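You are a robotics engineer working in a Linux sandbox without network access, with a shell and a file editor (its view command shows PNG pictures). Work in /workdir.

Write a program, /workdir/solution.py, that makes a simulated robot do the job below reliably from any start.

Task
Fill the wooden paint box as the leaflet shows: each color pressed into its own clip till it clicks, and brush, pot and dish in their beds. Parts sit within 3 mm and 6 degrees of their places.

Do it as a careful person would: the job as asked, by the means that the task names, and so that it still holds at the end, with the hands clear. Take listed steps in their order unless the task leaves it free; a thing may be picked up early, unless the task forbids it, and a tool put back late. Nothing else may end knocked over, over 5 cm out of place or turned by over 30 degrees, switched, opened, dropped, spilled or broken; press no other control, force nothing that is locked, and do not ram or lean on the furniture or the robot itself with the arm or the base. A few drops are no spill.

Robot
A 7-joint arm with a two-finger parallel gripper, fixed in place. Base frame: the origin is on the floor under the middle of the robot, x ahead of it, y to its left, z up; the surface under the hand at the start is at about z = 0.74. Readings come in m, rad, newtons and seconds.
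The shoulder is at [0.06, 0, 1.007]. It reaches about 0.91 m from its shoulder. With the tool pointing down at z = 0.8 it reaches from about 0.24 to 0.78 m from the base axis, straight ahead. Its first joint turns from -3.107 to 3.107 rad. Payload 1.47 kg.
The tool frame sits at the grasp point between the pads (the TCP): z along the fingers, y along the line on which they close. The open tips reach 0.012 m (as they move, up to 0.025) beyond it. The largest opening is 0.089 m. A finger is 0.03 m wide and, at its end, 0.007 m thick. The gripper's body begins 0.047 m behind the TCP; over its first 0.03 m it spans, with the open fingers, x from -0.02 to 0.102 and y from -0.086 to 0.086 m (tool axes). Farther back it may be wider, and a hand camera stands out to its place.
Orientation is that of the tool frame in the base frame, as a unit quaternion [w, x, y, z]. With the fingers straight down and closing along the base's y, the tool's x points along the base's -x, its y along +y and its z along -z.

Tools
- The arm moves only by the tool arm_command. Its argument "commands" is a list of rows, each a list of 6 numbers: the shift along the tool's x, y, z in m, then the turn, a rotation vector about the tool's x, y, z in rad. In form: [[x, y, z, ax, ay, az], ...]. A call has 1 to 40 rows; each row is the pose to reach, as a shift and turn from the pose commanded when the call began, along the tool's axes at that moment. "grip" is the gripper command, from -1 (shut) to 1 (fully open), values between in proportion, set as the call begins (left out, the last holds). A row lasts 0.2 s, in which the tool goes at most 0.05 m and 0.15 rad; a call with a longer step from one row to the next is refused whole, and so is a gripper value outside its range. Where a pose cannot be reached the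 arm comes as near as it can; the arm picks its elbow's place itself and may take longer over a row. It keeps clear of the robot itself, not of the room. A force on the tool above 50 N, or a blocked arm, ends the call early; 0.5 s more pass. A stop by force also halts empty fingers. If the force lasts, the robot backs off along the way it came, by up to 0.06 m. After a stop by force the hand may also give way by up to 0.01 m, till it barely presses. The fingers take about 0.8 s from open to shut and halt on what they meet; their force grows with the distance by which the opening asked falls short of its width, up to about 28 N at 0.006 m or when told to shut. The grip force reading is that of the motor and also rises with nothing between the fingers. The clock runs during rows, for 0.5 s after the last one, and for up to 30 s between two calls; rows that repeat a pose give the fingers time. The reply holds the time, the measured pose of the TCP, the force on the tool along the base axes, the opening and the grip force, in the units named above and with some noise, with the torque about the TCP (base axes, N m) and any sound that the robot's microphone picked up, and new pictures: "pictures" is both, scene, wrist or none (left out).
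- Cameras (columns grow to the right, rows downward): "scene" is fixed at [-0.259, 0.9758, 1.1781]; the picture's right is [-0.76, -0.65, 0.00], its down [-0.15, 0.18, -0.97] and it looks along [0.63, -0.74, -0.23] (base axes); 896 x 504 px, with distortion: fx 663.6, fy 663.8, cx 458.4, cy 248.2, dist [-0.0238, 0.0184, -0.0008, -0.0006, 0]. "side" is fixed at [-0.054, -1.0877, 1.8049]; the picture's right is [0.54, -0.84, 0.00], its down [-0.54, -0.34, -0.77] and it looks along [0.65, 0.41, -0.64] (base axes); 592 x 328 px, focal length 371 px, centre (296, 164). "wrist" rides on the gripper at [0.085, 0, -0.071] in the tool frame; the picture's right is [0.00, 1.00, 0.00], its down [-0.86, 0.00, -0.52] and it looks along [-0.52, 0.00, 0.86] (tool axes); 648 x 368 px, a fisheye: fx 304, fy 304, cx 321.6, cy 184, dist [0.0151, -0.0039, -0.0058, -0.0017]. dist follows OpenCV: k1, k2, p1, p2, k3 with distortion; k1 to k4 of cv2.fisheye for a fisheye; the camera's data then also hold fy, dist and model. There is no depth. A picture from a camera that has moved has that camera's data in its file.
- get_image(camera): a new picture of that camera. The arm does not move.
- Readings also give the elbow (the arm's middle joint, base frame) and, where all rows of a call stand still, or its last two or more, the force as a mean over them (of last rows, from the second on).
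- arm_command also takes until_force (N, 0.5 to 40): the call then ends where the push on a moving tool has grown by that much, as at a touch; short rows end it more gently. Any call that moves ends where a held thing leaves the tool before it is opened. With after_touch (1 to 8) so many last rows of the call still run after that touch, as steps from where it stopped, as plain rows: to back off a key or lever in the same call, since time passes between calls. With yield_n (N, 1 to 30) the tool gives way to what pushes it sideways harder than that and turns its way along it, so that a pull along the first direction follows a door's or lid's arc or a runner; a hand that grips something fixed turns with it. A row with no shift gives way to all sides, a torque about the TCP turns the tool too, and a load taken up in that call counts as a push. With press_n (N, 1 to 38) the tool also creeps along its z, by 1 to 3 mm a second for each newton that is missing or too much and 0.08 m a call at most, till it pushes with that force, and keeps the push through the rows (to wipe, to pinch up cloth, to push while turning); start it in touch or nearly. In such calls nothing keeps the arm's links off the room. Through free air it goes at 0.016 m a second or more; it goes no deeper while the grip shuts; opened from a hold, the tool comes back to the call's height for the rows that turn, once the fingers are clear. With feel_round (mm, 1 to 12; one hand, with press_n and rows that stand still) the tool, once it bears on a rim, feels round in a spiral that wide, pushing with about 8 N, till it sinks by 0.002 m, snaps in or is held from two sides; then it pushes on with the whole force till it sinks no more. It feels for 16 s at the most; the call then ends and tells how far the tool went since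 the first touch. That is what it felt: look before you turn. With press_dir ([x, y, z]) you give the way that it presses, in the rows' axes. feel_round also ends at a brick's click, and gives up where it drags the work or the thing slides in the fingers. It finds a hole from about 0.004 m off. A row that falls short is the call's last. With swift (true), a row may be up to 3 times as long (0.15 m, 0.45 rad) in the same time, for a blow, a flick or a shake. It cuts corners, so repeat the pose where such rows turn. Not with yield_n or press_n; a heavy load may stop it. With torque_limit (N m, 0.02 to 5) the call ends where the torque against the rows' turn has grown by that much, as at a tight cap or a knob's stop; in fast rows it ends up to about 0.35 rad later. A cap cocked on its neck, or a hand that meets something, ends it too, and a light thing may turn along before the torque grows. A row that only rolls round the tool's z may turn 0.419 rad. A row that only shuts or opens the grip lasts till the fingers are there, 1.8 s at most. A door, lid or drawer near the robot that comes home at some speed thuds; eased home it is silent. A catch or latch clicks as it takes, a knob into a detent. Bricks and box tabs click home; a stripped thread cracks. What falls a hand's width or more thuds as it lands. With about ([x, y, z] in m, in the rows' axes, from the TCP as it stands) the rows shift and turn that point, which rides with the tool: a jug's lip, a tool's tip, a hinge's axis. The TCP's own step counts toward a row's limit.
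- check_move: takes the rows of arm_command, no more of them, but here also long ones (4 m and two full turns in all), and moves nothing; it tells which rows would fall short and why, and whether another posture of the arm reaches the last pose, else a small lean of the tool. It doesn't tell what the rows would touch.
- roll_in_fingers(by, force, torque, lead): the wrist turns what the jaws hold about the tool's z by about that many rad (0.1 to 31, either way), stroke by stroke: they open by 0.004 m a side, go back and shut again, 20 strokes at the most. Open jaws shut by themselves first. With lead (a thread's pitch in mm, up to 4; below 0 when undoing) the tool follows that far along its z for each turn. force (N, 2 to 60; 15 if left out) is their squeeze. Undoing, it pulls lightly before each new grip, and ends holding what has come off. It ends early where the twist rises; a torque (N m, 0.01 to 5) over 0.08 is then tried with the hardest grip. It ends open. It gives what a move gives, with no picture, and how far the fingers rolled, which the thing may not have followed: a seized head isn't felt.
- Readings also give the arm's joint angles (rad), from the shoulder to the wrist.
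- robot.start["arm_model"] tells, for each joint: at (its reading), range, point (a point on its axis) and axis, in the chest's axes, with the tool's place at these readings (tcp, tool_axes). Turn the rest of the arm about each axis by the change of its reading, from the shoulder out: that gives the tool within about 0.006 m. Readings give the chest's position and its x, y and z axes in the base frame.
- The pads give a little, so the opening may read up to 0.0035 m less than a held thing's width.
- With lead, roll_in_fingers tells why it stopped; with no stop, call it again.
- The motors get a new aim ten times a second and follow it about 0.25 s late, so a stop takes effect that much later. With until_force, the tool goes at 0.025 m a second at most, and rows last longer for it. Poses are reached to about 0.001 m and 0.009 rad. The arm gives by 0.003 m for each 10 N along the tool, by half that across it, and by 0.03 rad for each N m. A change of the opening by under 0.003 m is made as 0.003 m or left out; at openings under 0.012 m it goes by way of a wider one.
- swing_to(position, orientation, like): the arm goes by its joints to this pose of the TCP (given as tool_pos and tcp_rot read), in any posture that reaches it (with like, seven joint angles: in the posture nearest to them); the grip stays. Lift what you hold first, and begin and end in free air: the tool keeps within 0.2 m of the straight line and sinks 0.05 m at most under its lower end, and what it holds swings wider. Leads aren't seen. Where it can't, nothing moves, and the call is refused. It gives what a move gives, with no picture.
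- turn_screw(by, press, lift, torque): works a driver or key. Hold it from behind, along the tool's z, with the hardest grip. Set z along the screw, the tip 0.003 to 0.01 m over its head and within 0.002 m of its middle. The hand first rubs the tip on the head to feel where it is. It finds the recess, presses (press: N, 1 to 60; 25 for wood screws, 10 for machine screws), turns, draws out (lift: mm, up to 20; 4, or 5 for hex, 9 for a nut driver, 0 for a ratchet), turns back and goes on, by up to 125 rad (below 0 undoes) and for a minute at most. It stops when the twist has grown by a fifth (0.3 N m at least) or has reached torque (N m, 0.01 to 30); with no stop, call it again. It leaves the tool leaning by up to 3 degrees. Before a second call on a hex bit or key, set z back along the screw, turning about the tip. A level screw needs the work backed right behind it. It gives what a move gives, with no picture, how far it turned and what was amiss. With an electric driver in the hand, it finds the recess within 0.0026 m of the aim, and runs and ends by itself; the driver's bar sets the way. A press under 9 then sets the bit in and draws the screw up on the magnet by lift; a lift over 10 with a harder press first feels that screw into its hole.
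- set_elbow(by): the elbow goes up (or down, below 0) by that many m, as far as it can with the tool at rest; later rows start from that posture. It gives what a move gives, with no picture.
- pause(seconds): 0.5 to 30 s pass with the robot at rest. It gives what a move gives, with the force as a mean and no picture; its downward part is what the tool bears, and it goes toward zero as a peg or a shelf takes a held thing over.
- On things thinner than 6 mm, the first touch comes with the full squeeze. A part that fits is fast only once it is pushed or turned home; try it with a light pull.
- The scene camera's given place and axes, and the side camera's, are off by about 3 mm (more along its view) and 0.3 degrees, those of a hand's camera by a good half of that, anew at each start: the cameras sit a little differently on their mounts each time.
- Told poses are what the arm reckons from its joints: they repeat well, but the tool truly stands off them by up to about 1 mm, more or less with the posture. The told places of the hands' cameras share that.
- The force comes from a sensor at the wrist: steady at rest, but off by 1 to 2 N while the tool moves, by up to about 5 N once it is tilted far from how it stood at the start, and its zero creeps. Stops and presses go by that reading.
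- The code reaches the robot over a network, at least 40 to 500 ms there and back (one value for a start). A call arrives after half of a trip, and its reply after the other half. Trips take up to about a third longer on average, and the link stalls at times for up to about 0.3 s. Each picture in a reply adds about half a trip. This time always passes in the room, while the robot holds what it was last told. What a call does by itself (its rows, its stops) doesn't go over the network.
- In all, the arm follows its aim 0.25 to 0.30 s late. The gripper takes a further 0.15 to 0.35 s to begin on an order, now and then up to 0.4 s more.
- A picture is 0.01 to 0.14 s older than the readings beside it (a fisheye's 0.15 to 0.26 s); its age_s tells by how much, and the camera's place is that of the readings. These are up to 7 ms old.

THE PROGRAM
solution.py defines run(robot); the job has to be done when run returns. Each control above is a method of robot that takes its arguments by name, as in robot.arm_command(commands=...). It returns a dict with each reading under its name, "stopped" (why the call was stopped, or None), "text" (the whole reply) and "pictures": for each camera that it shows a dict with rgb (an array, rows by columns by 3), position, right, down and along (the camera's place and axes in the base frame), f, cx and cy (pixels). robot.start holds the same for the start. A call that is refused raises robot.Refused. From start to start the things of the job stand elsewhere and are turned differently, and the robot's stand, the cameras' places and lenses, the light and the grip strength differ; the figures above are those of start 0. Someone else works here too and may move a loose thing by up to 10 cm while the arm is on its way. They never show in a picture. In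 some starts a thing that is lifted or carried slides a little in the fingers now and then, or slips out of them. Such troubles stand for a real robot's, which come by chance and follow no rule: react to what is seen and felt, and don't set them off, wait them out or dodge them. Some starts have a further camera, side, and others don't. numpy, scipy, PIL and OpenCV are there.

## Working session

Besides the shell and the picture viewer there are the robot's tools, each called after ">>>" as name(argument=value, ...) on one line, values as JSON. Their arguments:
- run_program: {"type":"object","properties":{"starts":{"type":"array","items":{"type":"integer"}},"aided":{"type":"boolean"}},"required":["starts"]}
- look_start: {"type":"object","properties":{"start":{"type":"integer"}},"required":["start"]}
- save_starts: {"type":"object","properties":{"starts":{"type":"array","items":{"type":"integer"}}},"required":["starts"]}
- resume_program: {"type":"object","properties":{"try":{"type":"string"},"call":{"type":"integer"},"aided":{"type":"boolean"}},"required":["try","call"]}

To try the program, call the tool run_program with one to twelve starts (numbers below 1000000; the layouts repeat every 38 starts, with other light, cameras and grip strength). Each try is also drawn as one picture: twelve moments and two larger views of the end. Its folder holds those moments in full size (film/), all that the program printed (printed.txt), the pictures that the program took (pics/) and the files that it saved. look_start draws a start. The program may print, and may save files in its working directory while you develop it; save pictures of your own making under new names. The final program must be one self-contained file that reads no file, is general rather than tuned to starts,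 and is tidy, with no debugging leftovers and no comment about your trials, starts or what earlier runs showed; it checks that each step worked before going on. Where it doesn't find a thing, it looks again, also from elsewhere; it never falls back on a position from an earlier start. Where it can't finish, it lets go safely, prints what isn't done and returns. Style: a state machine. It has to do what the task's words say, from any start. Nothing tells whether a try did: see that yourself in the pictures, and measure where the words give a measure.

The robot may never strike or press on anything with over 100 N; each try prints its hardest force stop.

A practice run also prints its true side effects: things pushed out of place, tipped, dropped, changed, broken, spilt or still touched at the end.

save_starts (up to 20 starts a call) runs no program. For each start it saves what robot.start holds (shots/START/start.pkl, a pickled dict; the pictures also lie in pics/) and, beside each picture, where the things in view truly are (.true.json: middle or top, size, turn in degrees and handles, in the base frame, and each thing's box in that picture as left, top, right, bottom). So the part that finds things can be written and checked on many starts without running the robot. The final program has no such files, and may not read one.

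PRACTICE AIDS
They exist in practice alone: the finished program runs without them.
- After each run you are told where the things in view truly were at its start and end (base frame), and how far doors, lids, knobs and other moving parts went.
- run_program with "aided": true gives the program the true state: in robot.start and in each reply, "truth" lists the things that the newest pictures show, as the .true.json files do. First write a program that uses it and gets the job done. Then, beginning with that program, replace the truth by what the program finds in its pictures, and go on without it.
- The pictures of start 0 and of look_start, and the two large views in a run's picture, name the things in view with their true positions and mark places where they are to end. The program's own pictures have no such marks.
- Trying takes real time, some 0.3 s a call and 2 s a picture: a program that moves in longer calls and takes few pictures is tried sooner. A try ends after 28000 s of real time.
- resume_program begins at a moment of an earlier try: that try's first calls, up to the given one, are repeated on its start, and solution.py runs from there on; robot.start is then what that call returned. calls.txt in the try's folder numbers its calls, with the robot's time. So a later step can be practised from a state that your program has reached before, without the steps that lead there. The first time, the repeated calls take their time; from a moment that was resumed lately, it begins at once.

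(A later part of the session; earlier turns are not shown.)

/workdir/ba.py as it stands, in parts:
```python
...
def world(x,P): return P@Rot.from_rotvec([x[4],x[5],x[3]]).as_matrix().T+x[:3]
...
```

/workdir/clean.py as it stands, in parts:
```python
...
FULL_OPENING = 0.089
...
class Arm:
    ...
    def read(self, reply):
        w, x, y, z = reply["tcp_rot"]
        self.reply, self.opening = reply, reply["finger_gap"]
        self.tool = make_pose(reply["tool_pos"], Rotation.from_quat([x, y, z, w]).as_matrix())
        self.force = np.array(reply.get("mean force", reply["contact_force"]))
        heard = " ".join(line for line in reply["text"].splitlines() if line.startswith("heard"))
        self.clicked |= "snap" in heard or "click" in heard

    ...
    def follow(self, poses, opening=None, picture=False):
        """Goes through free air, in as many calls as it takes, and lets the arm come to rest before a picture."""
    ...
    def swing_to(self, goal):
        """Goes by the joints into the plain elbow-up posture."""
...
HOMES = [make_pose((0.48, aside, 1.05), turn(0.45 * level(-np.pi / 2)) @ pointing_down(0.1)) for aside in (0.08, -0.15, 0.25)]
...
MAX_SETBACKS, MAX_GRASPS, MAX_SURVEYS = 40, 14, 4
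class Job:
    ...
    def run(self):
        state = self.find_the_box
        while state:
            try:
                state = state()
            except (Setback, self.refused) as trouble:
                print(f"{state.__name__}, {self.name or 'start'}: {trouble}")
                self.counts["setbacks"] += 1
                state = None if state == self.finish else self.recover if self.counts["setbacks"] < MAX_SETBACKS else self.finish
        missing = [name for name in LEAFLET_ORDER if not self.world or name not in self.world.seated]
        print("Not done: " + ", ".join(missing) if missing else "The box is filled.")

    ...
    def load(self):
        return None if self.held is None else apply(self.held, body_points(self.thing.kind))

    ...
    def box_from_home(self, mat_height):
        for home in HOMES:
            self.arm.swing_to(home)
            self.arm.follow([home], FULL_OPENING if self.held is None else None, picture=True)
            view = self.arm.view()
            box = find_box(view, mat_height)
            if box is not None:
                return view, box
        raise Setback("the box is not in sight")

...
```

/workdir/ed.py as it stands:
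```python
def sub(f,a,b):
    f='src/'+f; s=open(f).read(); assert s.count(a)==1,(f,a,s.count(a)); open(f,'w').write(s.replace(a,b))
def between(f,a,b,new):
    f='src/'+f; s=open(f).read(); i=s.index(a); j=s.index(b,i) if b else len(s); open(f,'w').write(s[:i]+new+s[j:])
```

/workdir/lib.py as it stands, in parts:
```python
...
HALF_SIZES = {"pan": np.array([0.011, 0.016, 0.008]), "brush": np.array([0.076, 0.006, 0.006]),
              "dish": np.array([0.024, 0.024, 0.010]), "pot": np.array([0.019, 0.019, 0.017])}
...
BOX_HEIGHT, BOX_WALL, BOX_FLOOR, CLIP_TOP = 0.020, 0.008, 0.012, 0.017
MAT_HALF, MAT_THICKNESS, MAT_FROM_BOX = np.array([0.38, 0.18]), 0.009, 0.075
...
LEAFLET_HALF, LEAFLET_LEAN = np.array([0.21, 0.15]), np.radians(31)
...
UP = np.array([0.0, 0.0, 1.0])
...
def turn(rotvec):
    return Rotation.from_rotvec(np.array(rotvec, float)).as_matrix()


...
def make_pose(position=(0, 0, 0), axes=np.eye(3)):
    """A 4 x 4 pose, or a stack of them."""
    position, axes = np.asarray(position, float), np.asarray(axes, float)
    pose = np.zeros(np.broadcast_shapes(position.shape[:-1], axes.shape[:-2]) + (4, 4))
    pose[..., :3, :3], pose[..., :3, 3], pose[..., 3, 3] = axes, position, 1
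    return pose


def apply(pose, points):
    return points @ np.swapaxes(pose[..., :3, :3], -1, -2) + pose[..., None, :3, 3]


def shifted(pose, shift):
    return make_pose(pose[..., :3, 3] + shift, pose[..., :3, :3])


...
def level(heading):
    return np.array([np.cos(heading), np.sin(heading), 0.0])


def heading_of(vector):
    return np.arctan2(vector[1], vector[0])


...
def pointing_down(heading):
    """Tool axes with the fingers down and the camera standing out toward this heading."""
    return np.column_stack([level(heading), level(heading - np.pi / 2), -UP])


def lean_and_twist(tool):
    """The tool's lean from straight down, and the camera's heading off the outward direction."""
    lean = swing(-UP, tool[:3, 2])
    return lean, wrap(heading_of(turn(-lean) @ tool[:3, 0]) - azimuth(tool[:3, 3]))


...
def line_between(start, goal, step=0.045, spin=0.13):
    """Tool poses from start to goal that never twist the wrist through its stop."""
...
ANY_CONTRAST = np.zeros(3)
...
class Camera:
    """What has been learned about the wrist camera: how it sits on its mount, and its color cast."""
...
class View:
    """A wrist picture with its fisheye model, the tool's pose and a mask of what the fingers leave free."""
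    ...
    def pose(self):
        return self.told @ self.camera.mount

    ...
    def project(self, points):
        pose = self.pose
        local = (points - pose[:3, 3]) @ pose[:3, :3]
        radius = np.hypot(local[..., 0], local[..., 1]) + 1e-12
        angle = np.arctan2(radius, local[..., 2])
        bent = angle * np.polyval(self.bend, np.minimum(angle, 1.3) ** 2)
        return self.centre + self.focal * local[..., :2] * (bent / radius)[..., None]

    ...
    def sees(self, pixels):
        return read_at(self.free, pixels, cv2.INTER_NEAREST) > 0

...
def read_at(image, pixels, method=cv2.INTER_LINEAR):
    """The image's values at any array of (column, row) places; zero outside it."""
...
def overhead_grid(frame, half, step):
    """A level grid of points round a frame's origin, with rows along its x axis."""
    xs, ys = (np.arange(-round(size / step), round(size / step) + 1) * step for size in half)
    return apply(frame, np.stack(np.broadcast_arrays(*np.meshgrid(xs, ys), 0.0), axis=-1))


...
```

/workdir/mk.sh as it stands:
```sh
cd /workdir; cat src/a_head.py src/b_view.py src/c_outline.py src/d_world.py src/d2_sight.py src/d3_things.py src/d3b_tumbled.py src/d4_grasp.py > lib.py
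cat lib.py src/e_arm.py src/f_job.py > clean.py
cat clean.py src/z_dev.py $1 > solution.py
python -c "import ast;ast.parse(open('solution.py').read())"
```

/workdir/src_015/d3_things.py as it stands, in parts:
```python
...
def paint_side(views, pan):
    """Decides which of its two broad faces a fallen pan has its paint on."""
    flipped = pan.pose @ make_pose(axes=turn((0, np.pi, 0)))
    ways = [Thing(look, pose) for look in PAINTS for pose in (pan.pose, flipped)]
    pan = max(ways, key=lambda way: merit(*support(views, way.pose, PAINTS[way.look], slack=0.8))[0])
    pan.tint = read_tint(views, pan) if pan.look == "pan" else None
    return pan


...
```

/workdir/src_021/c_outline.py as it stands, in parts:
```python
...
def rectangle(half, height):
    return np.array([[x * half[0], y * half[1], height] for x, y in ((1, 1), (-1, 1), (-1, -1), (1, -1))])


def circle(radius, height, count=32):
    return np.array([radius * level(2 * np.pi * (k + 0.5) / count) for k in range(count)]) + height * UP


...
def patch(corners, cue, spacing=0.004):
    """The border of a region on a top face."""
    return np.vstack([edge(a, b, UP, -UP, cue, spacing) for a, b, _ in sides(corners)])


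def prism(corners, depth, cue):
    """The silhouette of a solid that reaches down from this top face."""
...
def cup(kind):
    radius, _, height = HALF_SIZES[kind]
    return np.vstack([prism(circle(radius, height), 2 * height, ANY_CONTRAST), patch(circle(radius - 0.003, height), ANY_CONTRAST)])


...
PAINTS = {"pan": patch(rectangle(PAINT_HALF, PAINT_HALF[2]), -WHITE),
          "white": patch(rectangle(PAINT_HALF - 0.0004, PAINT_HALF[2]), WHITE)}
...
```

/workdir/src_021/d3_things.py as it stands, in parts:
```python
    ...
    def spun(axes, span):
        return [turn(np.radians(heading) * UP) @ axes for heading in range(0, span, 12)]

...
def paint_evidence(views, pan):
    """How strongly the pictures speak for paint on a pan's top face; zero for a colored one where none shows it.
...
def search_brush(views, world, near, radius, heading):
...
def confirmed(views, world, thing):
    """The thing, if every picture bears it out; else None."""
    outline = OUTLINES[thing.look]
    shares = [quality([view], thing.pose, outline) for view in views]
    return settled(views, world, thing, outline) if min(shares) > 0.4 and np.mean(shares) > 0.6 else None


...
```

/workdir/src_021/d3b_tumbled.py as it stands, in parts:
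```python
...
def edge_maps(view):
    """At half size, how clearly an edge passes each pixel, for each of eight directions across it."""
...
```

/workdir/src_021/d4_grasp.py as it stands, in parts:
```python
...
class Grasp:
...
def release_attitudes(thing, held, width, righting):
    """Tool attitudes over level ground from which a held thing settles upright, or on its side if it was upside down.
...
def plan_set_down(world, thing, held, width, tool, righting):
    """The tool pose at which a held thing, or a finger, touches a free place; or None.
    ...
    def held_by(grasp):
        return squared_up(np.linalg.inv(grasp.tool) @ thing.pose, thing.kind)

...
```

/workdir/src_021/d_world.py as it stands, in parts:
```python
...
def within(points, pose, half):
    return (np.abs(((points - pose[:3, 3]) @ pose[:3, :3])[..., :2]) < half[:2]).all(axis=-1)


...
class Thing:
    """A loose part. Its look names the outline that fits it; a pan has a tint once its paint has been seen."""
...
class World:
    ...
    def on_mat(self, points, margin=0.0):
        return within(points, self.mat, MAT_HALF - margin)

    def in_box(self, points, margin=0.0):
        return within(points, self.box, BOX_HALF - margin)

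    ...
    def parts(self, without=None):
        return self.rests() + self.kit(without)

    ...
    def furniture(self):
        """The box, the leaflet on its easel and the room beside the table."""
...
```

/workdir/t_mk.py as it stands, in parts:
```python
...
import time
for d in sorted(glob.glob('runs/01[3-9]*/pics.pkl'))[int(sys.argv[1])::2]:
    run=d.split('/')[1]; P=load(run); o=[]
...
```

```bash
cd /workdir; sed -n 60,138p runs/023_start92/log.txt | cut -c1-170 | grep -v "^      \[0.[45]" ; echo ......; sed -n 158,300p runs/023_start92/log.txt | cut -c1-170 | grep -v "^      \[0.[345]"
```

```text
   thing dish [0.639, -0.3814, 0.757] tilt 23 None None
   doubts []
== inspect white t 114.0 call 33
      pic 25
      pic 26
   recognise [25, 26] [0.4689, -0.2844, 0.7527] ('white', [0.4689, -0.2844, 0.7525], 20, 0.85)
   thing white [0.4689, -0.2844, 0.7525] tilt 20 [-0.0152, 0.0077, 0.2016] white
== take white t 125.8 call 36
      pic 27
   grasp False 0.022 0.033 7.0 gap 0.022 [-0.0048, 0.0, 0.0247]
== set_down white t 135.4 call 40
      pic 28
== inspect white t 151.4 call 47
      pic 29
      pic 30
   recognise [29, 30] [0.4195, -0.2784, 0.7471] ('white', [0.4195, -0.277, 0.7472], 0, 0.87)
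   thing white [0.4195, -0.277, 0.7472] tilt 0 [0.0075, -0.0063, 0.1918] white
== take white t 164.9 call 50
      pic 31
   grasp True 0.032 0.043 0.0 gap 0.032 [-0.0044, 0.0, 0.024]
== carry white t 175.9 call 54
      pic 32
   inhand [0.19, -0.26, 0.0]
== insert white t 179.6 call 55
      [0.6123, 0.0934, 0.8119] [0.1, -0.5, 19.7] F [0.6, -0.5, -0.1] gap 0.032  
      [0.6132, 0.0929, 0.8061] [0.4, 0.6, 13.9] F [0.4, -0.5, -0.3] gap 0.032  
      [0.6129, 0.0943, 0.8016] [-0.8, 0.1, 9.4] F [0.4, -0.5, -0.3] gap 0.032  
      [0.613, 0.0931, 0.7936] [0.3, 0.2, 1.4] F [0.8, -0.6, 0.5] gap 0.032 stopped in row 6: the force on the tool changed by as much a 
      [0.613, 0.0931, 0.7935] [0.4, 0.2, 1.3] F [0.7, -0.7, 0.1] gap 0.0428  
      [0.6125, 0.0929, 0.8186]  F [0.4, -0.6, -0.4] gap 0.0428  
== press white t 187.5 call 61
      [0.6125, 0.093, 0.8185]  F [0.4, -0.6, -0.3] gap 0.0  
      [0.6136, 0.0941, 0.8085]  F [0.3, -0.7, 0.2] gap 0.0  
      [0.6139, 0.0939, 0.8023]  F [0.2, -0.8, 0.4] gap 0.0 stopped in row 6: the force on the tool changed by as much a 
      [0.6144, 0.0941, 0.8022]  F [-0.4, -1.3, 4.4] gap 0.0  
      [0.6144, 0.0941, 0.8022]  F [-2.3, -1.9, 9.1] gap 0.0  
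      [0.6144, 0.0941, 0.8021]  F [-5.6, -2.0, 17.0] gap 0.0  
      [0.6145, 0.094, 0.802]  F [-7.2, -2.1, 21.2] gap 0.0  
      [0.6145, 0.094, 0.802]  F [-6.8, -2.3, 25.4] gap 0.0  
      [0.6142, 0.094, 0.8009]  F [-7.7, -2.3, 28.9] gap 0.0  ['heard: snap']
      [0.613, 0.0938, 0.8312]  F [1.0, -0.2, -0.3] gap 0.0  
== check_one white t 200.3 call 71
      pic 33
   sits white True [0.1, -0.1, 0.0] 0.3 0.73
   box [0.5849, 0.0016, 0.7482] -90.06
== inspect yellow t 204.8 call 72
      pic 34
      pic 35
   recognise [34, 35] [0.4839, 0.3514, 0.7562] ('pan', [0.4834, 0.3514, 0.7562], 0, 0.8)
   thing pan [0.4834, 0.3514, 0.7562] tilt 0 [0.1548, -1.893, -0.1696] yellow
== take yellow t 216.3 call 75
   elbow [0.276, 0.012, 1.211] [0.2211, 0.0761, 1.245] [-0.1, 0.7, 1.0, 1.8, -0.7, 1.0, -1.1] [0.3, 0.5, 0.4, 1.9, -0.2, 0.8, -1.4] [-0.5, 0.4, 0.3] 1.8 None
      pic 36
   grasp True 0.032 0.043 0.0 gap 0.032 [-0.0052, 0.0, 0.0237]
== carry yellow t 229.3 call 80
      pic 37
   inhand [-0.66, 0.16, 0.0]
== insert yellow t 234.4 call 81
      [0.6137, 0.0667, 0.8125] [0.2, 0.2, 20.5] F [0.3, -0.4, -0.3] gap 0.032  
......
      pic 39
== inspect yellow t 288.6 call 106
      pic 40
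      pic 41
   recognise [40, 41] [0.4193, 0.1217, 0.75] ('pan', [0.4195, 0.1238, 0.7472], 0, 0.87)
   thing pan [0.4195, 0.1238, 0.7472] tilt 0 [0.147, -1.7337, -0.1683] yellow
== take yellow t 301.7 call 109
      pic 42
   grasp True 0.032 0.043 0.0 gap 0.032 [-0.0035, 0.0, 0.0236]
== carry yellow t 312.0 call 113
      pic 43
   inhand [-1.55, -0.23, 0.0]
== insert yellow t 317.1 call 114
      [0.6107, 0.0662, 0.8118] [0.2, -0.0, 20.0] F [0.7, -0.8, -0.3] gap 0.032  
      [0.6109, 0.0662, 0.8052] [0.2, 0.2, 13.4] F [0.6, -0.7, -0.4] gap 0.032  
      [0.6108, 0.0663, 0.8009] [-0.0, 0.2, 9.1] F [0.6, -0.3, -0.4] gap 0.032  
      [0.6111, 0.0663, 0.7932] [0.0, 0.5, 1.4] F [0.3, -0.6, 0.3] gap 0.032 stopped in row 6: the force on the tool changed by as much a 
      [0.6111, 0.0663, 0.7931] [0.0, 0.5, 1.3] F [0.5, -0.5, -0.2] gap 0.0428  
      [0.6105, 0.0664, 0.8179]  F [0.6, -0.2, -0.3] gap 0.0428  
== press yellow t 325.1 call 120
      [0.6106, 0.0664, 0.8178]  F [0.5, -0.3, -0.3] gap 0.0  
      [0.6108, 0.0674, 0.809]  F [0.4, -0.7, -0.1] gap 0.0  
      [0.6111, 0.0674, 0.8022]  F [0.4, -1.0, 0.2] gap 0.0 stopped in row 6: the force on the tool changed by as much a 
      [0.6114, 0.0674, 0.8021]  F [-2.0, -1.3, 5.0] gap 0.0  
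      [0.6113, 0.0674, 0.802]  F [-2.6, -1.8, 9.6] gap 0.0  
      [0.6114, 0.0674, 0.8019]  F [-6.2, -2.2, 16.5] gap 0.0  
      [0.6114, 0.0673, 0.8019]  F [-7.6, -1.8, 21.3] gap 0.0  
      [0.6114, 0.0673, 0.8018]  F [-8.7, -1.4, 25.8] gap 0.0  
      [0.6113, 0.0672, 0.8017]  F [-6.8, -1.3, 29.2] gap 0.0  
      [0.6108, 0.0669, 0.8009]  F [-8.0, -1.8, 33.9] gap 0.0  ['heard: snap']
      [0.6108, 0.0675, 0.831]  F [0.9, -0.5, -0.4] gap 0.0  
== check_one yellow t 339.6 call 131
      pic 44
   sits yellow True [-0.3, 0.1, 0.0] 0.1 0.85
   box [0.5832, 0.0003, 0.7482] -89.62
== inspect orange t 344.0 call 132
      pic 45
      pic 46
   recognise [45, 46] [0.5478, -0.2207, 0.7562] ('pan', [0.5478, -0.2198, 0.7562], 0, 0.77)
   thing pan [0.5478, -0.2198, 0.7562] tilt 0 [0.5553, -1.1572, -0.326] orange
== take orange t 355.7 call 135
      pic 47
   grasp True 0.032 0.043 0.0 gap 0.032 [-0.0043, 0.0, 0.0248]
== carry orange t 363.7 call 139
      pic 48
   inhand [-0.23, -0.23, 0.0]
== insert orange t 366.8 call 140
      [0.611, 0.0422, 0.8132] [-0.2, -0.2, 20.2] F [0.9, -0.6, -0.2] gap 0.032  
      [0.6116, 0.0419, 0.806] [-0.0, 0.2, 13.0] F [0.7, -0.5, -0.3] gap 0.032  
      [0.6113, 0.0415, 0.8028] [0.5, 0.1, 9.8] F [1.2, -0.5, -0.2] gap 0.032  
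      [0.6116, 0.0419, 0.7942] [0.1, 0.4, 1.2] F [1.2, -0.6, -0.2] gap 0.032 stopped in row 6: the force on the tool changed by as much a 
      [0.6115, 0.0419, 0.7942] [0.1, 0.3, 1.2] F [0.9, -0.7, -0.4] gap 0.0428  
      [0.6117, 0.0421, 0.8194]  F [0.4, -0.8, -0.4] gap 0.0428  
== press orange t 374.4 call 146
      [0.6117, 0.0421, 0.8193]  F [0.5, -0.8, -0.4] gap 0.0  
      [0.6108, 0.0424, 0.8084]  F [1.0, -0.7, -0.2] gap 0.0  
      [0.6116, 0.0429, 0.8025]  F [1.1, -0.6, 0.4] gap 0.0 stopped in row 6: the force on the tool changed by as much a 
      [0.6117, 0.0429, 0.8024]  F [0.1, -0.2, 4.7] gap 0.0  
      [0.6117, 0.0428, 0.8024]  F [-2.7, -0.4, 10.1] gap 0.0  
      [0.6119, 0.0428, 0.8023]  F [-6.5, -0.6, 17.2] gap 0.0  
      [0.6118, 0.0428, 0.8022]  F [-6.2, -0.8, 20.0] gap 0.0  
      [0.6118, 0.0428, 0.8021]  F [-7.6, -1.3, 25.8] gap 0.0  
      [0.6118, 0.0427, 0.8021]  F [-8.7, -1.0, 30.4] gap 0.0  
      [0.6113, 0.0429, 0.801]  F [-8.5, -1.1, 33.3] gap 0.0  ['heard: snap']
      [0.6115, 0.0431, 0.8305]  F [1.1, -0.5, 0.1] gap 0.0  
== check_one orange t 388.7 call 157
      pic 49
   sits orange True [-0.2, 0.2, 0.0] 0.3 0.86
   box [0.5836, 0.0003, 0.7482] -89.67
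== inspect red t 393.2 call 158
      pic 50
      pic 51
   recognise [50, 51] [0.5359, 0.3487, 0.7562] ('pan', [0.5357, 0.3486, 0.7562], 0, 0.81)
   thing pan [0.5357, 0.3486, 0.7562] tilt 0 [1.4733, -0.2502, -0.6341] red
== take red t 406.7 call 161
      pic 52
   grasp True 0.032 0.043 0.0 gap 0.032 [-0.0045, 0.0, 0.0233]
== carry red t 421.1 call 166
      pic 53
   inhand [0.31, -0.4, 0.0]
== insert red t 430.2 call 168
      [0.6116, 0.0173, 0.8116] [-0.1, -0.2, 20.1] F [0.9, -0.5, 0.1] gap 0.032  
      [0.6117, 0.0173, 0.8051] [-0.2, 0.1, 13.6] F [0.7, -1.3, -0.2] gap 0.032  
      [0.612, 0.0173, 0.8008] [0.1, 0.4, 9.3] F [1.2, -0.6, 0.7] gap 0.032  
      [0.6117, 0.0172, 0.8007] [-0.0, 0.0, 9.2] F [0.3, -0.9, 0.6] gap 0.032 stopped in row 3: the force on the tool changed by as much a 
!! Setback('it does not go in') time_s: 434.6 / tool_pos: [0.6117, 0.0172, 0.8007] / tcp_rot: [-0.001, 0.709, -0.705, -0.003] / contact_force: [0.3, -0.9, 0.6] / moment: 
== recover red t 434.6 call 172
== go_home red t 434.6 call 172
      pic 54
== set_down red t 443.8 call 177
      pic 55
== inspect red t 456.8 call 184
      pic 56
      pic 57
   recognise [56, 57] [0.42, 0.1216, 0.7513] ('pan', [0.4178, 0.1221, 0.7472], 0, 0.85)
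   thing pan [0.4178, 0.1221, 0.7472] tilt 0 [1.4296, -0.2072, -0.6403] red
== take red t 469.9 call 187
      pic 58
   grasp True 0.032 0.043 0.0 gap 0.032 [-0.0038, 0.0, 0.0243]
== carry red t 481.1 call 191
      pic 59
   inhand [-1.9, -0.17, 0.0]
== insert red t 486.2 call 192
      [0.6121, 0.0153, 0.8128] [0.3, 0.3, 20.3] F [1.0, -0.4, 0.0] gap 0.032  
      [0.6114, 0.016, 0.8062] [-0.4, -0.5, 13.7] F [1.2, 0.0, -0.5] gap 0.032  
      [0.6122, 0.0158, 0.8016] [-0.1, 0.6, 9.1] F [1.1, -0.4, 0.1] gap 0.032  
      [0.6123, 0.0155, 0.7938] [0.1, 0.5, 1.3] F [0.7, -0.5, 0.7] gap 0.032 stopped in row 6: the force on the tool changed by as much a 
      [0.6123, 0.0155, 0.7938] [0.1, 0.5, 1.3] F [1.0, -0.4, 0.1] gap 0.0428  
      [0.6121, 0.0153, 0.8189]  F [1.0, -0.6, -0.3] gap 0.0428  
== press red t 494.2 call 198
      [0.6121, 0.0153, 0.8188]  F [1.0, -0.5, -0.3] gap 0.0  
      [0.6117, 0.017, 0.8086]  F [0.8, -0.3, 0.0] gap 0.0  
      [0.6132, 0.0173, 0.8023]  F [0.9, -0.6, 1.2] gap 0.0 stopped in row 6: the force on the tool changed by as much a 
      [0.6125, 0.0175, 0.8023]  F [0.7, -0.6, 4.8] gap 0.0  
```

```bash
cd /workdir; ls shots | tr '\n' ' '; ls shots/1 shots/1/pics; python - <<'E'
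import json,glob
f=glob.glob('shots/1/pics/*scene*.true.json')[0]
d=json.load(open(f)); print(type(d), (d if isinstance(d,list) else d.get('things',d))[:3] if isinstance(d,list) else list(d.keys()))
print(json.dumps(d)[:3000])
E
```

```text
0 1 10 11 12 13 14 15 16 17 18 19 2 20 21 22 23 24 25 26 27 28 29 3 30 31 32 33 34 35 36 37 4 5 6 7 8 9 shots/1:
pics
start.pkl

shots/1/pics:
000_scene.json
000_scene.png
000_scene.true.json
000_side.json
000_side.png
000_side.true.json
000_wrist.json
000_wrist.png
000_wrist.true.json
<class 'dict'> ['time_s', 'things']
{"time_s": 0.0, "things": [{"name": "water pot", "centre": [0.701, -0.034, 0.766], "size": [0.038, 0.038, 0.034], "yaw": 48.0, "tilt": 0, "foot_top_z": [0.749, 0.783], "box": [335, 271, 349, 287]}, {"name": "mixing dish", "centre": [0.736, -0.216, 0.759], "size": [0.048, 0.048, 0.02], "yaw": -74.0, "tilt": 0, "foot_top_z": [0.749, 0.769], "box": [385, 287, 402, 300]}, {"name": "water brush", "centre": [0.632, 0.469, 0.755], "size": [0.152, 0.012, 0.012], "yaw": -141.0, "tilt": 0, "foot_top_z": [0.749, 0.761], "box": [220, 243, 239, 261]}, {"name": "white paint pan", "centre": [0.356, -0.142, 0.748], "size": [0.022, 0.032, 0.016], "yaw": 173.0, "tilt": 0, "foot_top_z": [0.74, 0.756], "box": [254, 329, 269, 341]}, {"name": "yellow paint pan", "centre": [0.413, 0.108, 0.751], "size": [0.022, 0.032, 0.016], "yaw": -173.0, "tilt": 90, "foot_top_z": [0.74, 0.762], "box": [222, 295, 234, 307]}, {"name": "orange paint pan", "centre": [0.53, -0.123, 0.757], "size": [0.022, 0.032, 0.016], "yaw": -23.0, "tilt": 0, "foot_top_z": [0.749, 0.765], "box": [308, 303, 319, 313]}, {"name": "red paint pan", "centre": [0.42, 0.247, 0.754], "size": [0.022, 0.032, 0.016], "yaw": -89.0, "tilt": 24, "foot_top_z": [0.74, 0.768], "box": [197,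 280, 212, 293]}, {"name": "pink paint pan", "centre": [0.541, 0.379, 0.757], "size": [0.022, 0.032, 0.016], "yaw": -105.0, "tilt": 0, "foot_top_z": [0.749, 0.765], "box": [212, 260, 224, 269]}, {"name": "purple paint pan", "centre": [0.687, 0.163, 0.757], "size": [0.022, 0.032, 0.016], "yaw": -2.0, "tilt": 0, "foot_top_z": [0.749, 0.765], "box": [292, 264, 303, 273]}, {"name": "blue paint pan", "centre": [0.705, 0.231, 0.757], "size": [0.022, 0.032, 0.016], "yaw": -47.0, "tilt": 0, "foot_top_z": [0.749, 0.765], "box": [285, 258, 294, 265]}, {"name": "teal paint pan", "centre": [0.574, -0.249, 0.757], "size": [0.022, 0.032, 0.016], "yaw": -18.0, "tilt": 0, "foot_top_z": [0.749, 0.765], "box": [351, 310, 364, 322]}, {"name": "green paint pan", "centre": [0.338, 0.025, 0.748], "size": [0.022, 0.032, 0.016], "yaw": -81.0, "tilt": 0, "foot_top_z": [0.74, 0.756], "box": [211, 313, 227, 325]}, {"name": "brown paint pan", "centre": [0.467, 0.49, 0.754], "size": [0.022, 0.032, 0.016], "yaw": 157.0, "tilt": 21, "foot_top_z": [0.74, 0.768], "box": [175, 260, 184, 267]}, {"name": "grey paint pan", "centre": [0.425, -0.239, 0.755], "size": [0.022, 0.032, 0.016], "yaw": -133.0, "tilt": 29, "foot_top_z": [0.739, 0.772], "box": [300, 327, 316, 341]}, {"name": "black paint pan", "centre": [0.491, 0.329, 0.757], "size": [0.022, 0.032, 0.016], "yaw": -45.0, "tilt": 0, "foot_top_z": [0.749, 0.765], "box": [207, 269, 217, 277]}]}
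```

```bash
cd /workdir; export OMP_NUM_THREADS=1; ls runs | tr '\n' ' '; cat > t_leaf.py <<'E'
import pickle,glob,os,sys
from lib import *
tiles=[];done=set()
for d in sorted(glob.glob('runs/*'))[::-1]:
    if not os.path.exists(d+'/pics.pkl'): continue
    n=int(d.split('start')[1])%38
    if n in done: continue
    try: P=pickle.load(open(d+'/pics.pkl','rb'))
    except Exception: continue
    mats=[p['mat'] for p in P if p.get('mat') is not None]
    if len(P)<20 or not mats: continue
    mat=mats[-1]
    foot=mat@make_pose((0,MAT_HALF[1]-0.004,-MAT_THICKNESS),turn((-LEAFLET_LEAN,0,0)))
    xs,zs=np.meshgrid(np.linspace(-0.21,0.21,210),np.linspace(0.3,0,150))
    pts=apply(foot,np.stack([xs,0*xs,zs],-1))
    best=None
    for p in P[:30]:
        q=dict(p['picture']); q['rgb']=cv2.imdecode(q['rgb'],1)
        v=View(q,p['tool'],p['opening'],Camera())
        px=v.project(pts); s=v.sees(px)[:110].mean()
        if best is None or s>best[0]: best=(s,read_at(v.image,px))
    t=best[1].clip(0,255).astype(np.uint8)[...,::-1].copy(); cv2.putText(t,str(n),(2,14),0,.5,(0,0,255),1)
    tiles.append(t); done.add(n)
print(len(tiles))
while len(tiles)%7: tiles.append(0*tiles[0])
cv2.imwrite('v/a.png',np.vstack([np.hstack(tiles[i:i+7]) for i in range(0,len(tiles),7)]))
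E
python t_leaf.py
```

```text
002_start1 004_start0 005_start0 006_start0 007_start0 008_start34 009_start1 009_start10 009_start16 009_start21 009_start25 009_start3 009_start30 009_start37 009_start6 009_start9 010_start25 010_start9 011_start0 012_start0 013_start0 013_start30 013_start9 014_start1 014_start15 014_start26 014_start34 014_start37 014_start6 015_start40 015_start55 015_start60 015_start63 015_start67 015_start69 015_start71 015_start73 015_start74 016_start67 017_start34 017_start40 017_start6 017_start74 018_start34 018_start40 018_start74 018_start9 019_start40 020_start40 021_start79 021_start80 021_start81 021_start83 021_start84 021_start86 021_start87 021_start88 021_start89 021_start90 022_start84 023_start100 023_start103 023_start104 023_start108 023_start92 023_start94 023_start95 023_start96 023_start97 023_start99 38
```

View /workdir/v/a.png

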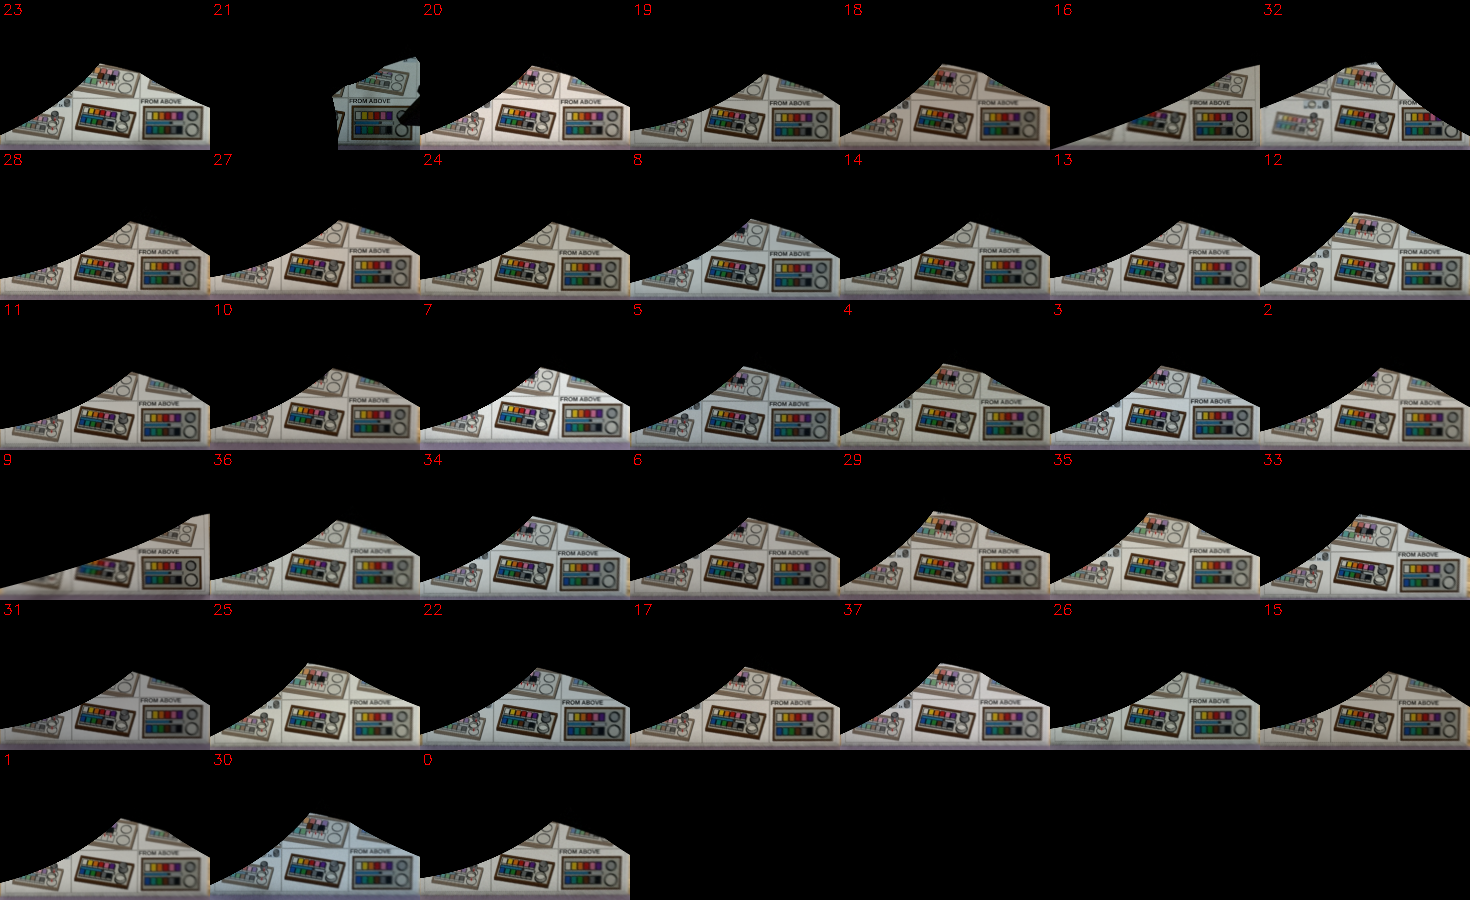

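```bash
cd /workdir; cp -r src src_023; python - <<'E'
from ed import *
sub('src/f_job.py','''        for home in HOMES:
            self.arm.swing_to(home)
            self.arm.follow([home], FULL_OPENING if self.held is None else None, picture=True)
''','''        for home in HOMES:
            try:
                self.arm.swing_to(home)
            except self.refused:
                continue
            self.arm.follow([home], FULL_OPENING if self.held is None else None, picture=True)
''')
sub('src/f_job.py','''            except (Setback, self.refused) as trouble:
                print(f"{state.__name__}, {self.name or 'start'}: {trouble}")
                self.counts["setbacks"] += 1
                state = None if state == self.finish else self.recover if self.counts["setbacks"] < MAX_SETBACKS else self.finish
''','''            except (Setback, self.refused, ValueError) as trouble:
                print(f"{state.__name__}, {self.name or 'start'}: {trouble}")
                if state == self.finish:
                    break
                self.counts["setbacks"] += 1
                state = self.recover if self.counts["setbacks"] < MAX_SETBACKS else self.finish
''')
E
sh mk.sh; python -m pyflakes clean.py 2>&1 | head; awk 'length>125{print FILENAME": "FNR": "length}' clean.py | wc -l;  awk '{print length}' clean.py | sort -n | tail -30 | tr '\n' ' '
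python - <<'E'
import ast,re,collections
s=open('clean.py').read(); t=ast.parse(s)
names=set()
for n in ast.walk(t):
    if isinstance(n,(ast.FunctionDef,ast.ClassDef)): names.add(n.name)
    if isinstance(n,ast.Name) and isinstance(n.ctx,ast.Store): names.add(n.id)
    if isinstance(n,ast.Attribute) and isinstance(n.ctx,ast.Store): names.add(n.attr)
    if isinstance(n,ast.alias): names.add(n.asname or n.name)
print([n for n in names if len(re.findall(r'\b'+n+r'\b',s))<2])
for f in ast.walk(t):
    if isinstance(f,ast.FunctionDef):
        loads={n.id for n in ast.walk(f) if isinstance(n,ast.Name) and isinstance(n.ctx,ast.Load)}
        st={n.id for n in ast.walk(f) if isinstance(n,ast.Name) and isinstance(n.ctx,ast.Store)}|{a.arg for a in f.args.args}
        u=st-loads-{'_','self'}
        if u: print(f.name,u)
E
grep -n -i "trial\|start [0-9]\|debug\|earlier\|truth\|open(" clean.py
```

```text
python3.13: No module named pyflakes
10
119 120 120 120 120 120 120 120 121 121 121 121 121 121 121 121 122 122 123 123 126 126 126 128 129 129 129 129 132 135 []Traceback (most recent call last):
  File "<stdin>", line 2, in <module>
  File "/workdir/ed.py", line 2, in sub
    f='src/'+f; s=open(f).read(); assert s.count(a)==1,(f,a,s.count(a)); open(f,'w').write(s.replace(a,b))
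                  ~~~~^^^
FileNotFoundError: [Errno 2] No such file or directory: 'src/src/f_job.py'
```

```bash
cd /workdir; python - <<'E'
from ed import *
sub('f_job.py','''        for home in HOMES:
            self.arm.swing_to(home)
            self.arm.follow([home], FULL_OPENING if self.held is None else None, picture=True)
''','''        for home in HOMES:
            try:
                self.arm.swing_to(home)
            except self.refused:
                continue
            self.arm.follow([home], FULL_OPENING if self.held is None else None, picture=True)
''')
sub('f_job.py','''            except (Setback, self.refused) as trouble:
                print(f"{state.__name__}, {self.name or 'start'}: {trouble}")
                self.counts["setbacks"] += 1
                state = None if state == self.finish else self.recover if self.counts["setbacks"] < MAX_SETBACKS else self.finish
''','''            except (Setback, self.refused, ValueError) as trouble:
                print(f"{state.__name__}, {self.name or 'start'}: {trouble}")
                if state == self.finish:
                    break
                self.counts["setbacks"] += 1
                state = self.recover if self.counts["setbacks"] < MAX_SETBACKS else self.finish
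''')
E
sh mk.sh; awk 'length>120{print FILENAME":"FNR": "$0}' src/[a-f]*.py
```

```text
src/c_outline.py:52:     return np.vstack([prism(circle(radius, height), 2 * height, ANY_CONTRAST), patch(circle(radius - 0.003, height), ANY_CONTRAST)])
src/c_outline.py:77: SHAPES = {"pan": prism(rectangle(HALF_SIZES["pan"], 0.008), 0.016, ANY_CONTRAST), "dish": cup("dish"), "pot": cup("pot")}
src/d3_things.py:138:     pan = max((Thing(look, pose) for look in PAINTS for pose in (pan.pose, flipped)), key=lambda way: paint_evidence(views, way))
src/d3b_tumbled.py:9:     slopes = np.array([np.abs(right * np.cos(angle) + down * np.sin(angle)).mean(axis=-1) for angle in np.arange(8) * np.pi / 8])
src/d3b_tumbled.py:33:     windows = [sliding_window_view(np.pad(edge_maps(view), ((0, 0), (span, span), (span, span))), (2 * span + 1,) * 2, (1, 2))
src/d3b_tumbled.py:38:     shifts = np.vstack([overhead_grid(make_pose((height - foot[2]) * UP), (radius, radius), 0.0015).reshape(-1, 3) for height in feet])
src/d3b_tumbled.py:40:     cells = [np.clip(np.round((view.project(middle + shifts) - view.project(middle)) / 2).astype(int) + span, 0, 2 * span)
src/d3b_tumbled.py:49:             scores += np.tensordot(np.linalg.norm(normals, axis=1), window[directions, rows, columns], 1)[cell[:, 1], cell[:, 0]]
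src/d4_grasp.py:37:         lines = [(axes @ turn((roll, 0, 0))[:, 1], 2 * half[1], abs(roll)) for roll in np.radians(np.arange(-36, 37, 4))]
src/d4_grasp.py:159:     blocks = world.furniture() + world.parts(without=thing) + [(make_pose(doubt), np.full(3, 0.02)) for doubt in world.doubts]
src/d4_grasp.py:186:                     goals.append((0.2 * abs(twist - lean_and_twist(tool)[1]) - spun[:, 2] @ outward + 6 * in_line, goal))
src/d4_grasp.py:195:     """A plain grasp, else one with which the thing can be set down nearer upright or at least in the open, else None."""
src/d4_grasp.py:201:         useful = (choice for choice in choices if release_attitudes(thing, held_by(choice[1]), choice[1].width, righting))
src/d4_grasp.py:203:             if grasp.plain or plan_set_down(world, thing, held_by(grasp), grasp.width, grasp.tool, righting) is not None:
src/d_world.py:75:         return within(points, self.mat @ make_pose((0, MAT_HALF[1] + 0.192, 0)), np.array([LEAFLET_HALF[0] + 0.01, 0.2]))
src/d_world.py:78:         return self.mat_height + np.where(self.in_box(points), BOX_FLOOR, np.where(self.on_mat(points), 0, -MAT_THICKNESS))
src/f_job.py:5: HOMES = [make_pose((0.48, aside, 1.05), turn(0.45 * level(-np.pi / 2)) @ pointing_down(0.1)) for aside in (0.08, -0.15, 0.25)]
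src/f_job.py:114:             thing = confirmed(views, world, search_brush(views, world, old.position, 0.012, heading_of(old.pose[:3, 0])))
src/f_job.py:165:         for row, (depth, leans) in enumerate(((0.06, (25, 15, 35, 45)), (-0.11, (25, 15, 35, 5)), (-0.27, (15, 5, -5)))):
src/f_job.py:400:         goals = (plan_set_down(self.world, thing, self.held, self.grasp.width, arm.aim, righting) for righting in (True, False))
src/f_job.py:424:             arm.follow(line_between(arm.tool, back, 0.015) + line_between(back, shifted(back, height * UP + inward), 0.03))
```

```bash
cd /workdir; python - <<'E'
from ed import *
sub('c_outline.py','''    return np.vstack([prism(circle(radius, height), 2 * height, ANY_CONTRAST), patch(circle(radius - 0.003, height), ANY_CONTRAST)])''',
'''    return np.vstack([prism(circle(radius, height), 2 * height, ANY_CONTRAST),
                      patch(circle(radius - 0.003, height), ANY_CONTRAST)])''')
sub('c_outline.py','''SHAPES = {"pan": prism(rectangle(HALF_SIZES["pan"], 0.008), 0.016, ANY_CONTRAST), "dish": cup("dish"), "pot": cup("pot")}''',
'''SHAPES = {"pan": prism(rectangle(HALF_SIZES["pan"], 0.008), 0.016, ANY_CONTRAST),
          "dish": cup("dish"), "pot": cup("pot")}''')
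sub('d3_things.py','''    pan = max((Thing(look, pose) for look in PAINTS for pose in (pan.pose, flipped)), key=lambda way: paint_evidence(views, way))''',
'''    ways = [Thing(look, pose) for look in PAINTS for pose in (pan.pose, flipped)]
    pan = max(ways, key=lambda way: paint_evidence(views, way))''')
sub('d3b_tumbled.py','''    slopes = np.array([np.abs(right * np.cos(angle) + down * np.sin(angle)).mean(axis=-1) for angle in np.arange(8) * np.pi / 8])''',
'''    slopes = np.array([np.abs(right * np.cos(angle) + down * np.sin(angle)).mean(axis=-1)
                       for angle in np.arange(8) * np.pi / 8])''')
sub('d3b_tumbled.py','''    windows = [sliding_window_view(np.pad(edge_maps(view), ((0, 0), (span, span), (span, span))), (2 * span + 1,) * 2, (1, 2))
               for view in views]''',
'''    padded = [np.pad(edge_maps(view), ((0, 0), (span, span), (span, span))) for view in views]
    windows = [sliding_window_view(maps, (2 * span + 1,) * 2, (1, 2)) for maps in padded]''')
sub('d3b_tumbled.py','''    shifts = np.vstack([overhead_grid(make_pose((height - foot[2]) * UP), (radius, radius), 0.0015).reshape(-1, 3) for height in feet])''',
'''    shifts = np.vstack([overhead_grid(make_pose((height - foot[2]) * UP), (radius, radius), 0.0015).reshape(-1, 3)
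                        for height in feet])''')
sub('d3b_tumbled.py','''    cells = [np.clip(np.round((view.project(middle + shifts) - view.project(middle)) / 2).astype(int) + span, 0, 2 * span)
             for view in views]''',
'''    moves = [view.project(middle + shifts) - view.project(middle) for view in views]
    cells = [np.clip(np.round(move / 2).astype(int) + span, 0, 2 * span) for move in moves]''')
sub('d3b_tumbled.py','''            scores += np.tensordot(np.linalg.norm(normals, axis=1), window[directions, rows, columns], 1)[cell[:, 1], cell[:, 0]]''',
'''            response = np.tensordot(np.linalg.norm(normals, axis=1), window[directions, rows, columns], 1)
            scores += response[cell[:, 1], cell[:, 0]]''')
sub('d4_grasp.py','''        lines = [(axes @ turn((roll, 0, 0))[:, 1], 2 * half[1], abs(roll)) for roll in np.radians(np.arange(-36, 37, 4))]''',
'''        rolls = np.radians(np.arange(-36, 37, 4))
        lines = [(axes @ turn((roll, 0, 0))[:, 1], 2 * half[1], abs(roll)) for roll in rolls]''')
sub('d4_grasp.py','''    blocks = world.furniture() + world.parts(without=thing) + [(make_pose(doubt), np.full(3, 0.02)) for doubt in world.doubts]''',
'''    unknown = [(make_pose(doubt), np.full(3, 0.02)) for doubt in world.doubts]
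    blocks = world.furniture() + world.parts(without=thing) + unknown''')
sub('d4_grasp.py','''                    goals.append((0.2 * abs(twist - lean_and_twist(tool)[1]) - spun[:, 2] @ outward + 6 * in_line, goal))''',
'''                    cost = 0.2 * abs(twist - lean_and_twist(tool)[1]) - spun[:, 2] @ outward + 6 * in_line
                    goals.append((cost, goal))''')
sub('d4_grasp.py','''    """A plain grasp, else one with which the thing can be set down nearer upright or at least in the open, else None."""''',
'''    """A plain grasp, else one that lets the thing be set down nearer upright or at least in the open, else None."""''')
sub('d4_grasp.py','''        useful = (choice for choice in choices if release_attitudes(thing, held_by(choice[1]), choice[1].width, righting))''',
'''        useful = ((cost, grasp) for cost, grasp in choices
                  if release_attitudes(thing, held_by(grasp), grasp.width, righting))''')
sub('d4_grasp.py','''            if grasp.plain or plan_set_down(world, thing, held_by(grasp), grasp.width, grasp.tool, righting) is not None:
                return grasp''',
'''            if grasp.plain:
                return grasp
            if plan_set_down(world, thing, held_by(grasp), grasp.width, grasp.tool, righting) is not None:
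                return grasp''')
sub('d_world.py','''        return within(points, self.mat @ make_pose((0, MAT_HALF[1] + 0.192, 0)), np.array([LEAFLET_HALF[0] + 0.01, 0.2]))''',
'''        behind_mat = self.mat @ make_pose((0, MAT_HALF[1] + 0.192, 0))
        return within(points, behind_mat, np.array([LEAFLET_HALF[0] + 0.01, 0.2]))''')
sub('d_world.py','''        return self.mat_height + np.where(self.in_box(points), BOX_FLOOR, np.where(self.on_mat(points), 0, -MAT_THICKNESS))''',
'''        outside = np.where(self.on_mat(points), 0, -MAT_THICKNESS)
        return self.mat_height + np.where(self.in_box(points), BOX_FLOOR, outside)''')
sub('f_job.py','''HOMES = [make_pose((0.48, aside, 1.05), turn(0.45 * level(-np.pi / 2)) @ pointing_down(0.1)) for aside in (0.08, -0.15, 0.25)]''',
'''HOMES = [make_pose((0.48, aside, 1.05), turn(0.45 * level(-np.pi / 2)) @ pointing_down(0.1))
         for aside in (0.08, -0.15, 0.25)]
# The rows of the survey: their place across the mat, and the leans of the hand (degrees) to try for them.
SURVEY_ROWS = ((0.06, (25, 15, 35, 45)), (-0.11, (25, 15, 35, 5)), (-0.27, (15, 5, -5)))''')
sub('f_job.py','''enumerate(((0.06, (25, 15, 35, 45)), (-0.11, (25, 15, 35, 5)), (-0.27, (15, 5, -5)))):''','''enumerate(SURVEY_ROWS):''')
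sub('f_job.py','''            thing = confirmed(views, world, search_brush(views, world, old.position, 0.012, heading_of(old.pose[:3, 0])))''',
'''            brush = search_brush(views, world, old.position, 0.012, heading_of(old.pose[:3, 0]))
            thing = confirmed(views, world, brush)''')
sub('f_job.py','''        goals = (plan_set_down(self.world, thing, self.held, self.grasp.width, arm.aim, righting) for righting in (True, False))''',
'''        goals = (plan_set_down(self.world, thing, self.held, self.grasp.width, arm.aim, righting)
                 for righting in (True, False))''')
sub('f_job.py','''            arm.follow(line_between(arm.tool, back, 0.015) + line_between(back, shifted(back, height * UP + inward), 0.03))''',
'''            clear = shifted(back, height * UP + inward)
            arm.follow(line_between(arm.tool, back, 0.015) + line_between(back, clear, 0.03))''')
E
sh mk.sh; awk 'length>120{print FILENAME":"FNR": "$0}' src/[a-f]*.py; python -c "import clean"; cat t_plan.py | head -30; cat stat.sh
```

```text
from lib import *
from truth import truth
from dv import tname,data
import time,sys
def world_of(s):
    T=truth(s) if s!=1 else data(1)[9]['truth']
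    if 'wooden paint box' not in T: return None,None
    b=np.array(T['wooden paint box']['centre'])-[0,0,0.01]
    box=make_pose(b,turn((0,0,-np.pi/2))); W=World(box,box@make_pose((0,MAT_FROM_BOX,0))); N={}
    for k in LEAFLET_ORDER:
        t=T[tname(k)]; R=turn(np.radians(t['yaw'])*UP); p=np.array(t['centre']); kind=kind_of(k)
        if kind=='brush':
            p[2]=max(p[2],0.755)
        elif t['tilt']>80: R=R@turn((0,np.pi/2,0))
        elif t['tilt']>3:
            L=W.leans_near(p,0.03)[0][0]; R=turn(unit(L)*np.radians(t['tilt']))@R
        N[k]=Thing(kind,make_pose(p,R)); W.loose.append(N[k])
    return W,N
if __name__=='__main__':
  for s in map(int,sys.argv[1:]):
    W,N=world_of(s)
    if W is None: continue
    o=[];t0=time.time()
    for k in LEAFLET_ORDER:
        th=N[k]; r=np.linalg.norm((th.position-SHOULDER)[:2])
        vp=[W.viewpoint(th.position,azimuth(th.position)+a) is not None for a in(np.pi/2,-np.pi/2)]
        if not all(vp): o.append(f'{k}:NOVIEW{vp}')
        try:
            g=plan_grasp(W,th,[])
            if not g.plain:
for d in runs/$1_*; do echo "## $d"; sh ins.sh $d | tr '\n' ' ' | sed -E 's/([a-z]{3})[a-z]*: /\1/g'; echo; grep -E 'inhand' $d/log.txt | tr '\n' ' ' | sed 's/   inhand//g; s/, 0.0\]/]/g; s/, /,/g; s/  */ /g'; echo; grep -E 'sits (brush|dish|pot)' $d/log.txt | tail -3 | tr '\n' ' '; echo; done
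```

```bash
cd /workdir; export OMP_NUM_THREADS=1 OPENBLAS_NUM_THREADS=1; timeout 400 python t_plan.py 0 5 2>&1 | tail -5 | cut -c1-300; cp clean.py solution.py; md5sum solution.py; python - <<'E'
import numpy as np
r=np.random.default_rng(20241229); lay=r.permutation(38)
print([int(l+38*r.integers(30,26000)) for l in lay])
E
```

```text
0 1 brush(r0.69,t0)w12+11 lean0>0/t0 c3
5 1 pink(r0.73,t0)w32+11 lean10>10/t0 c7 | brush(r0.78,t0)w12+11 lean10>10/t0 c3
e1dfddb738b54b4d6212398219e3d467  solution.py
[610809, 667701, 414824, 99488, 208232, 320765, 463734, 590188, 229630, 500477, 591975, 944978, 945720, 28024, 646393, 95327, 480686, 370698, 326335, 236396, 355072, 757491, 869593, 772714, 182770, 352331, 477306, 71179, 320169, 617464, 857368, 893921, 438389, 697135, 45729, 301595, 30444, 326717]
```

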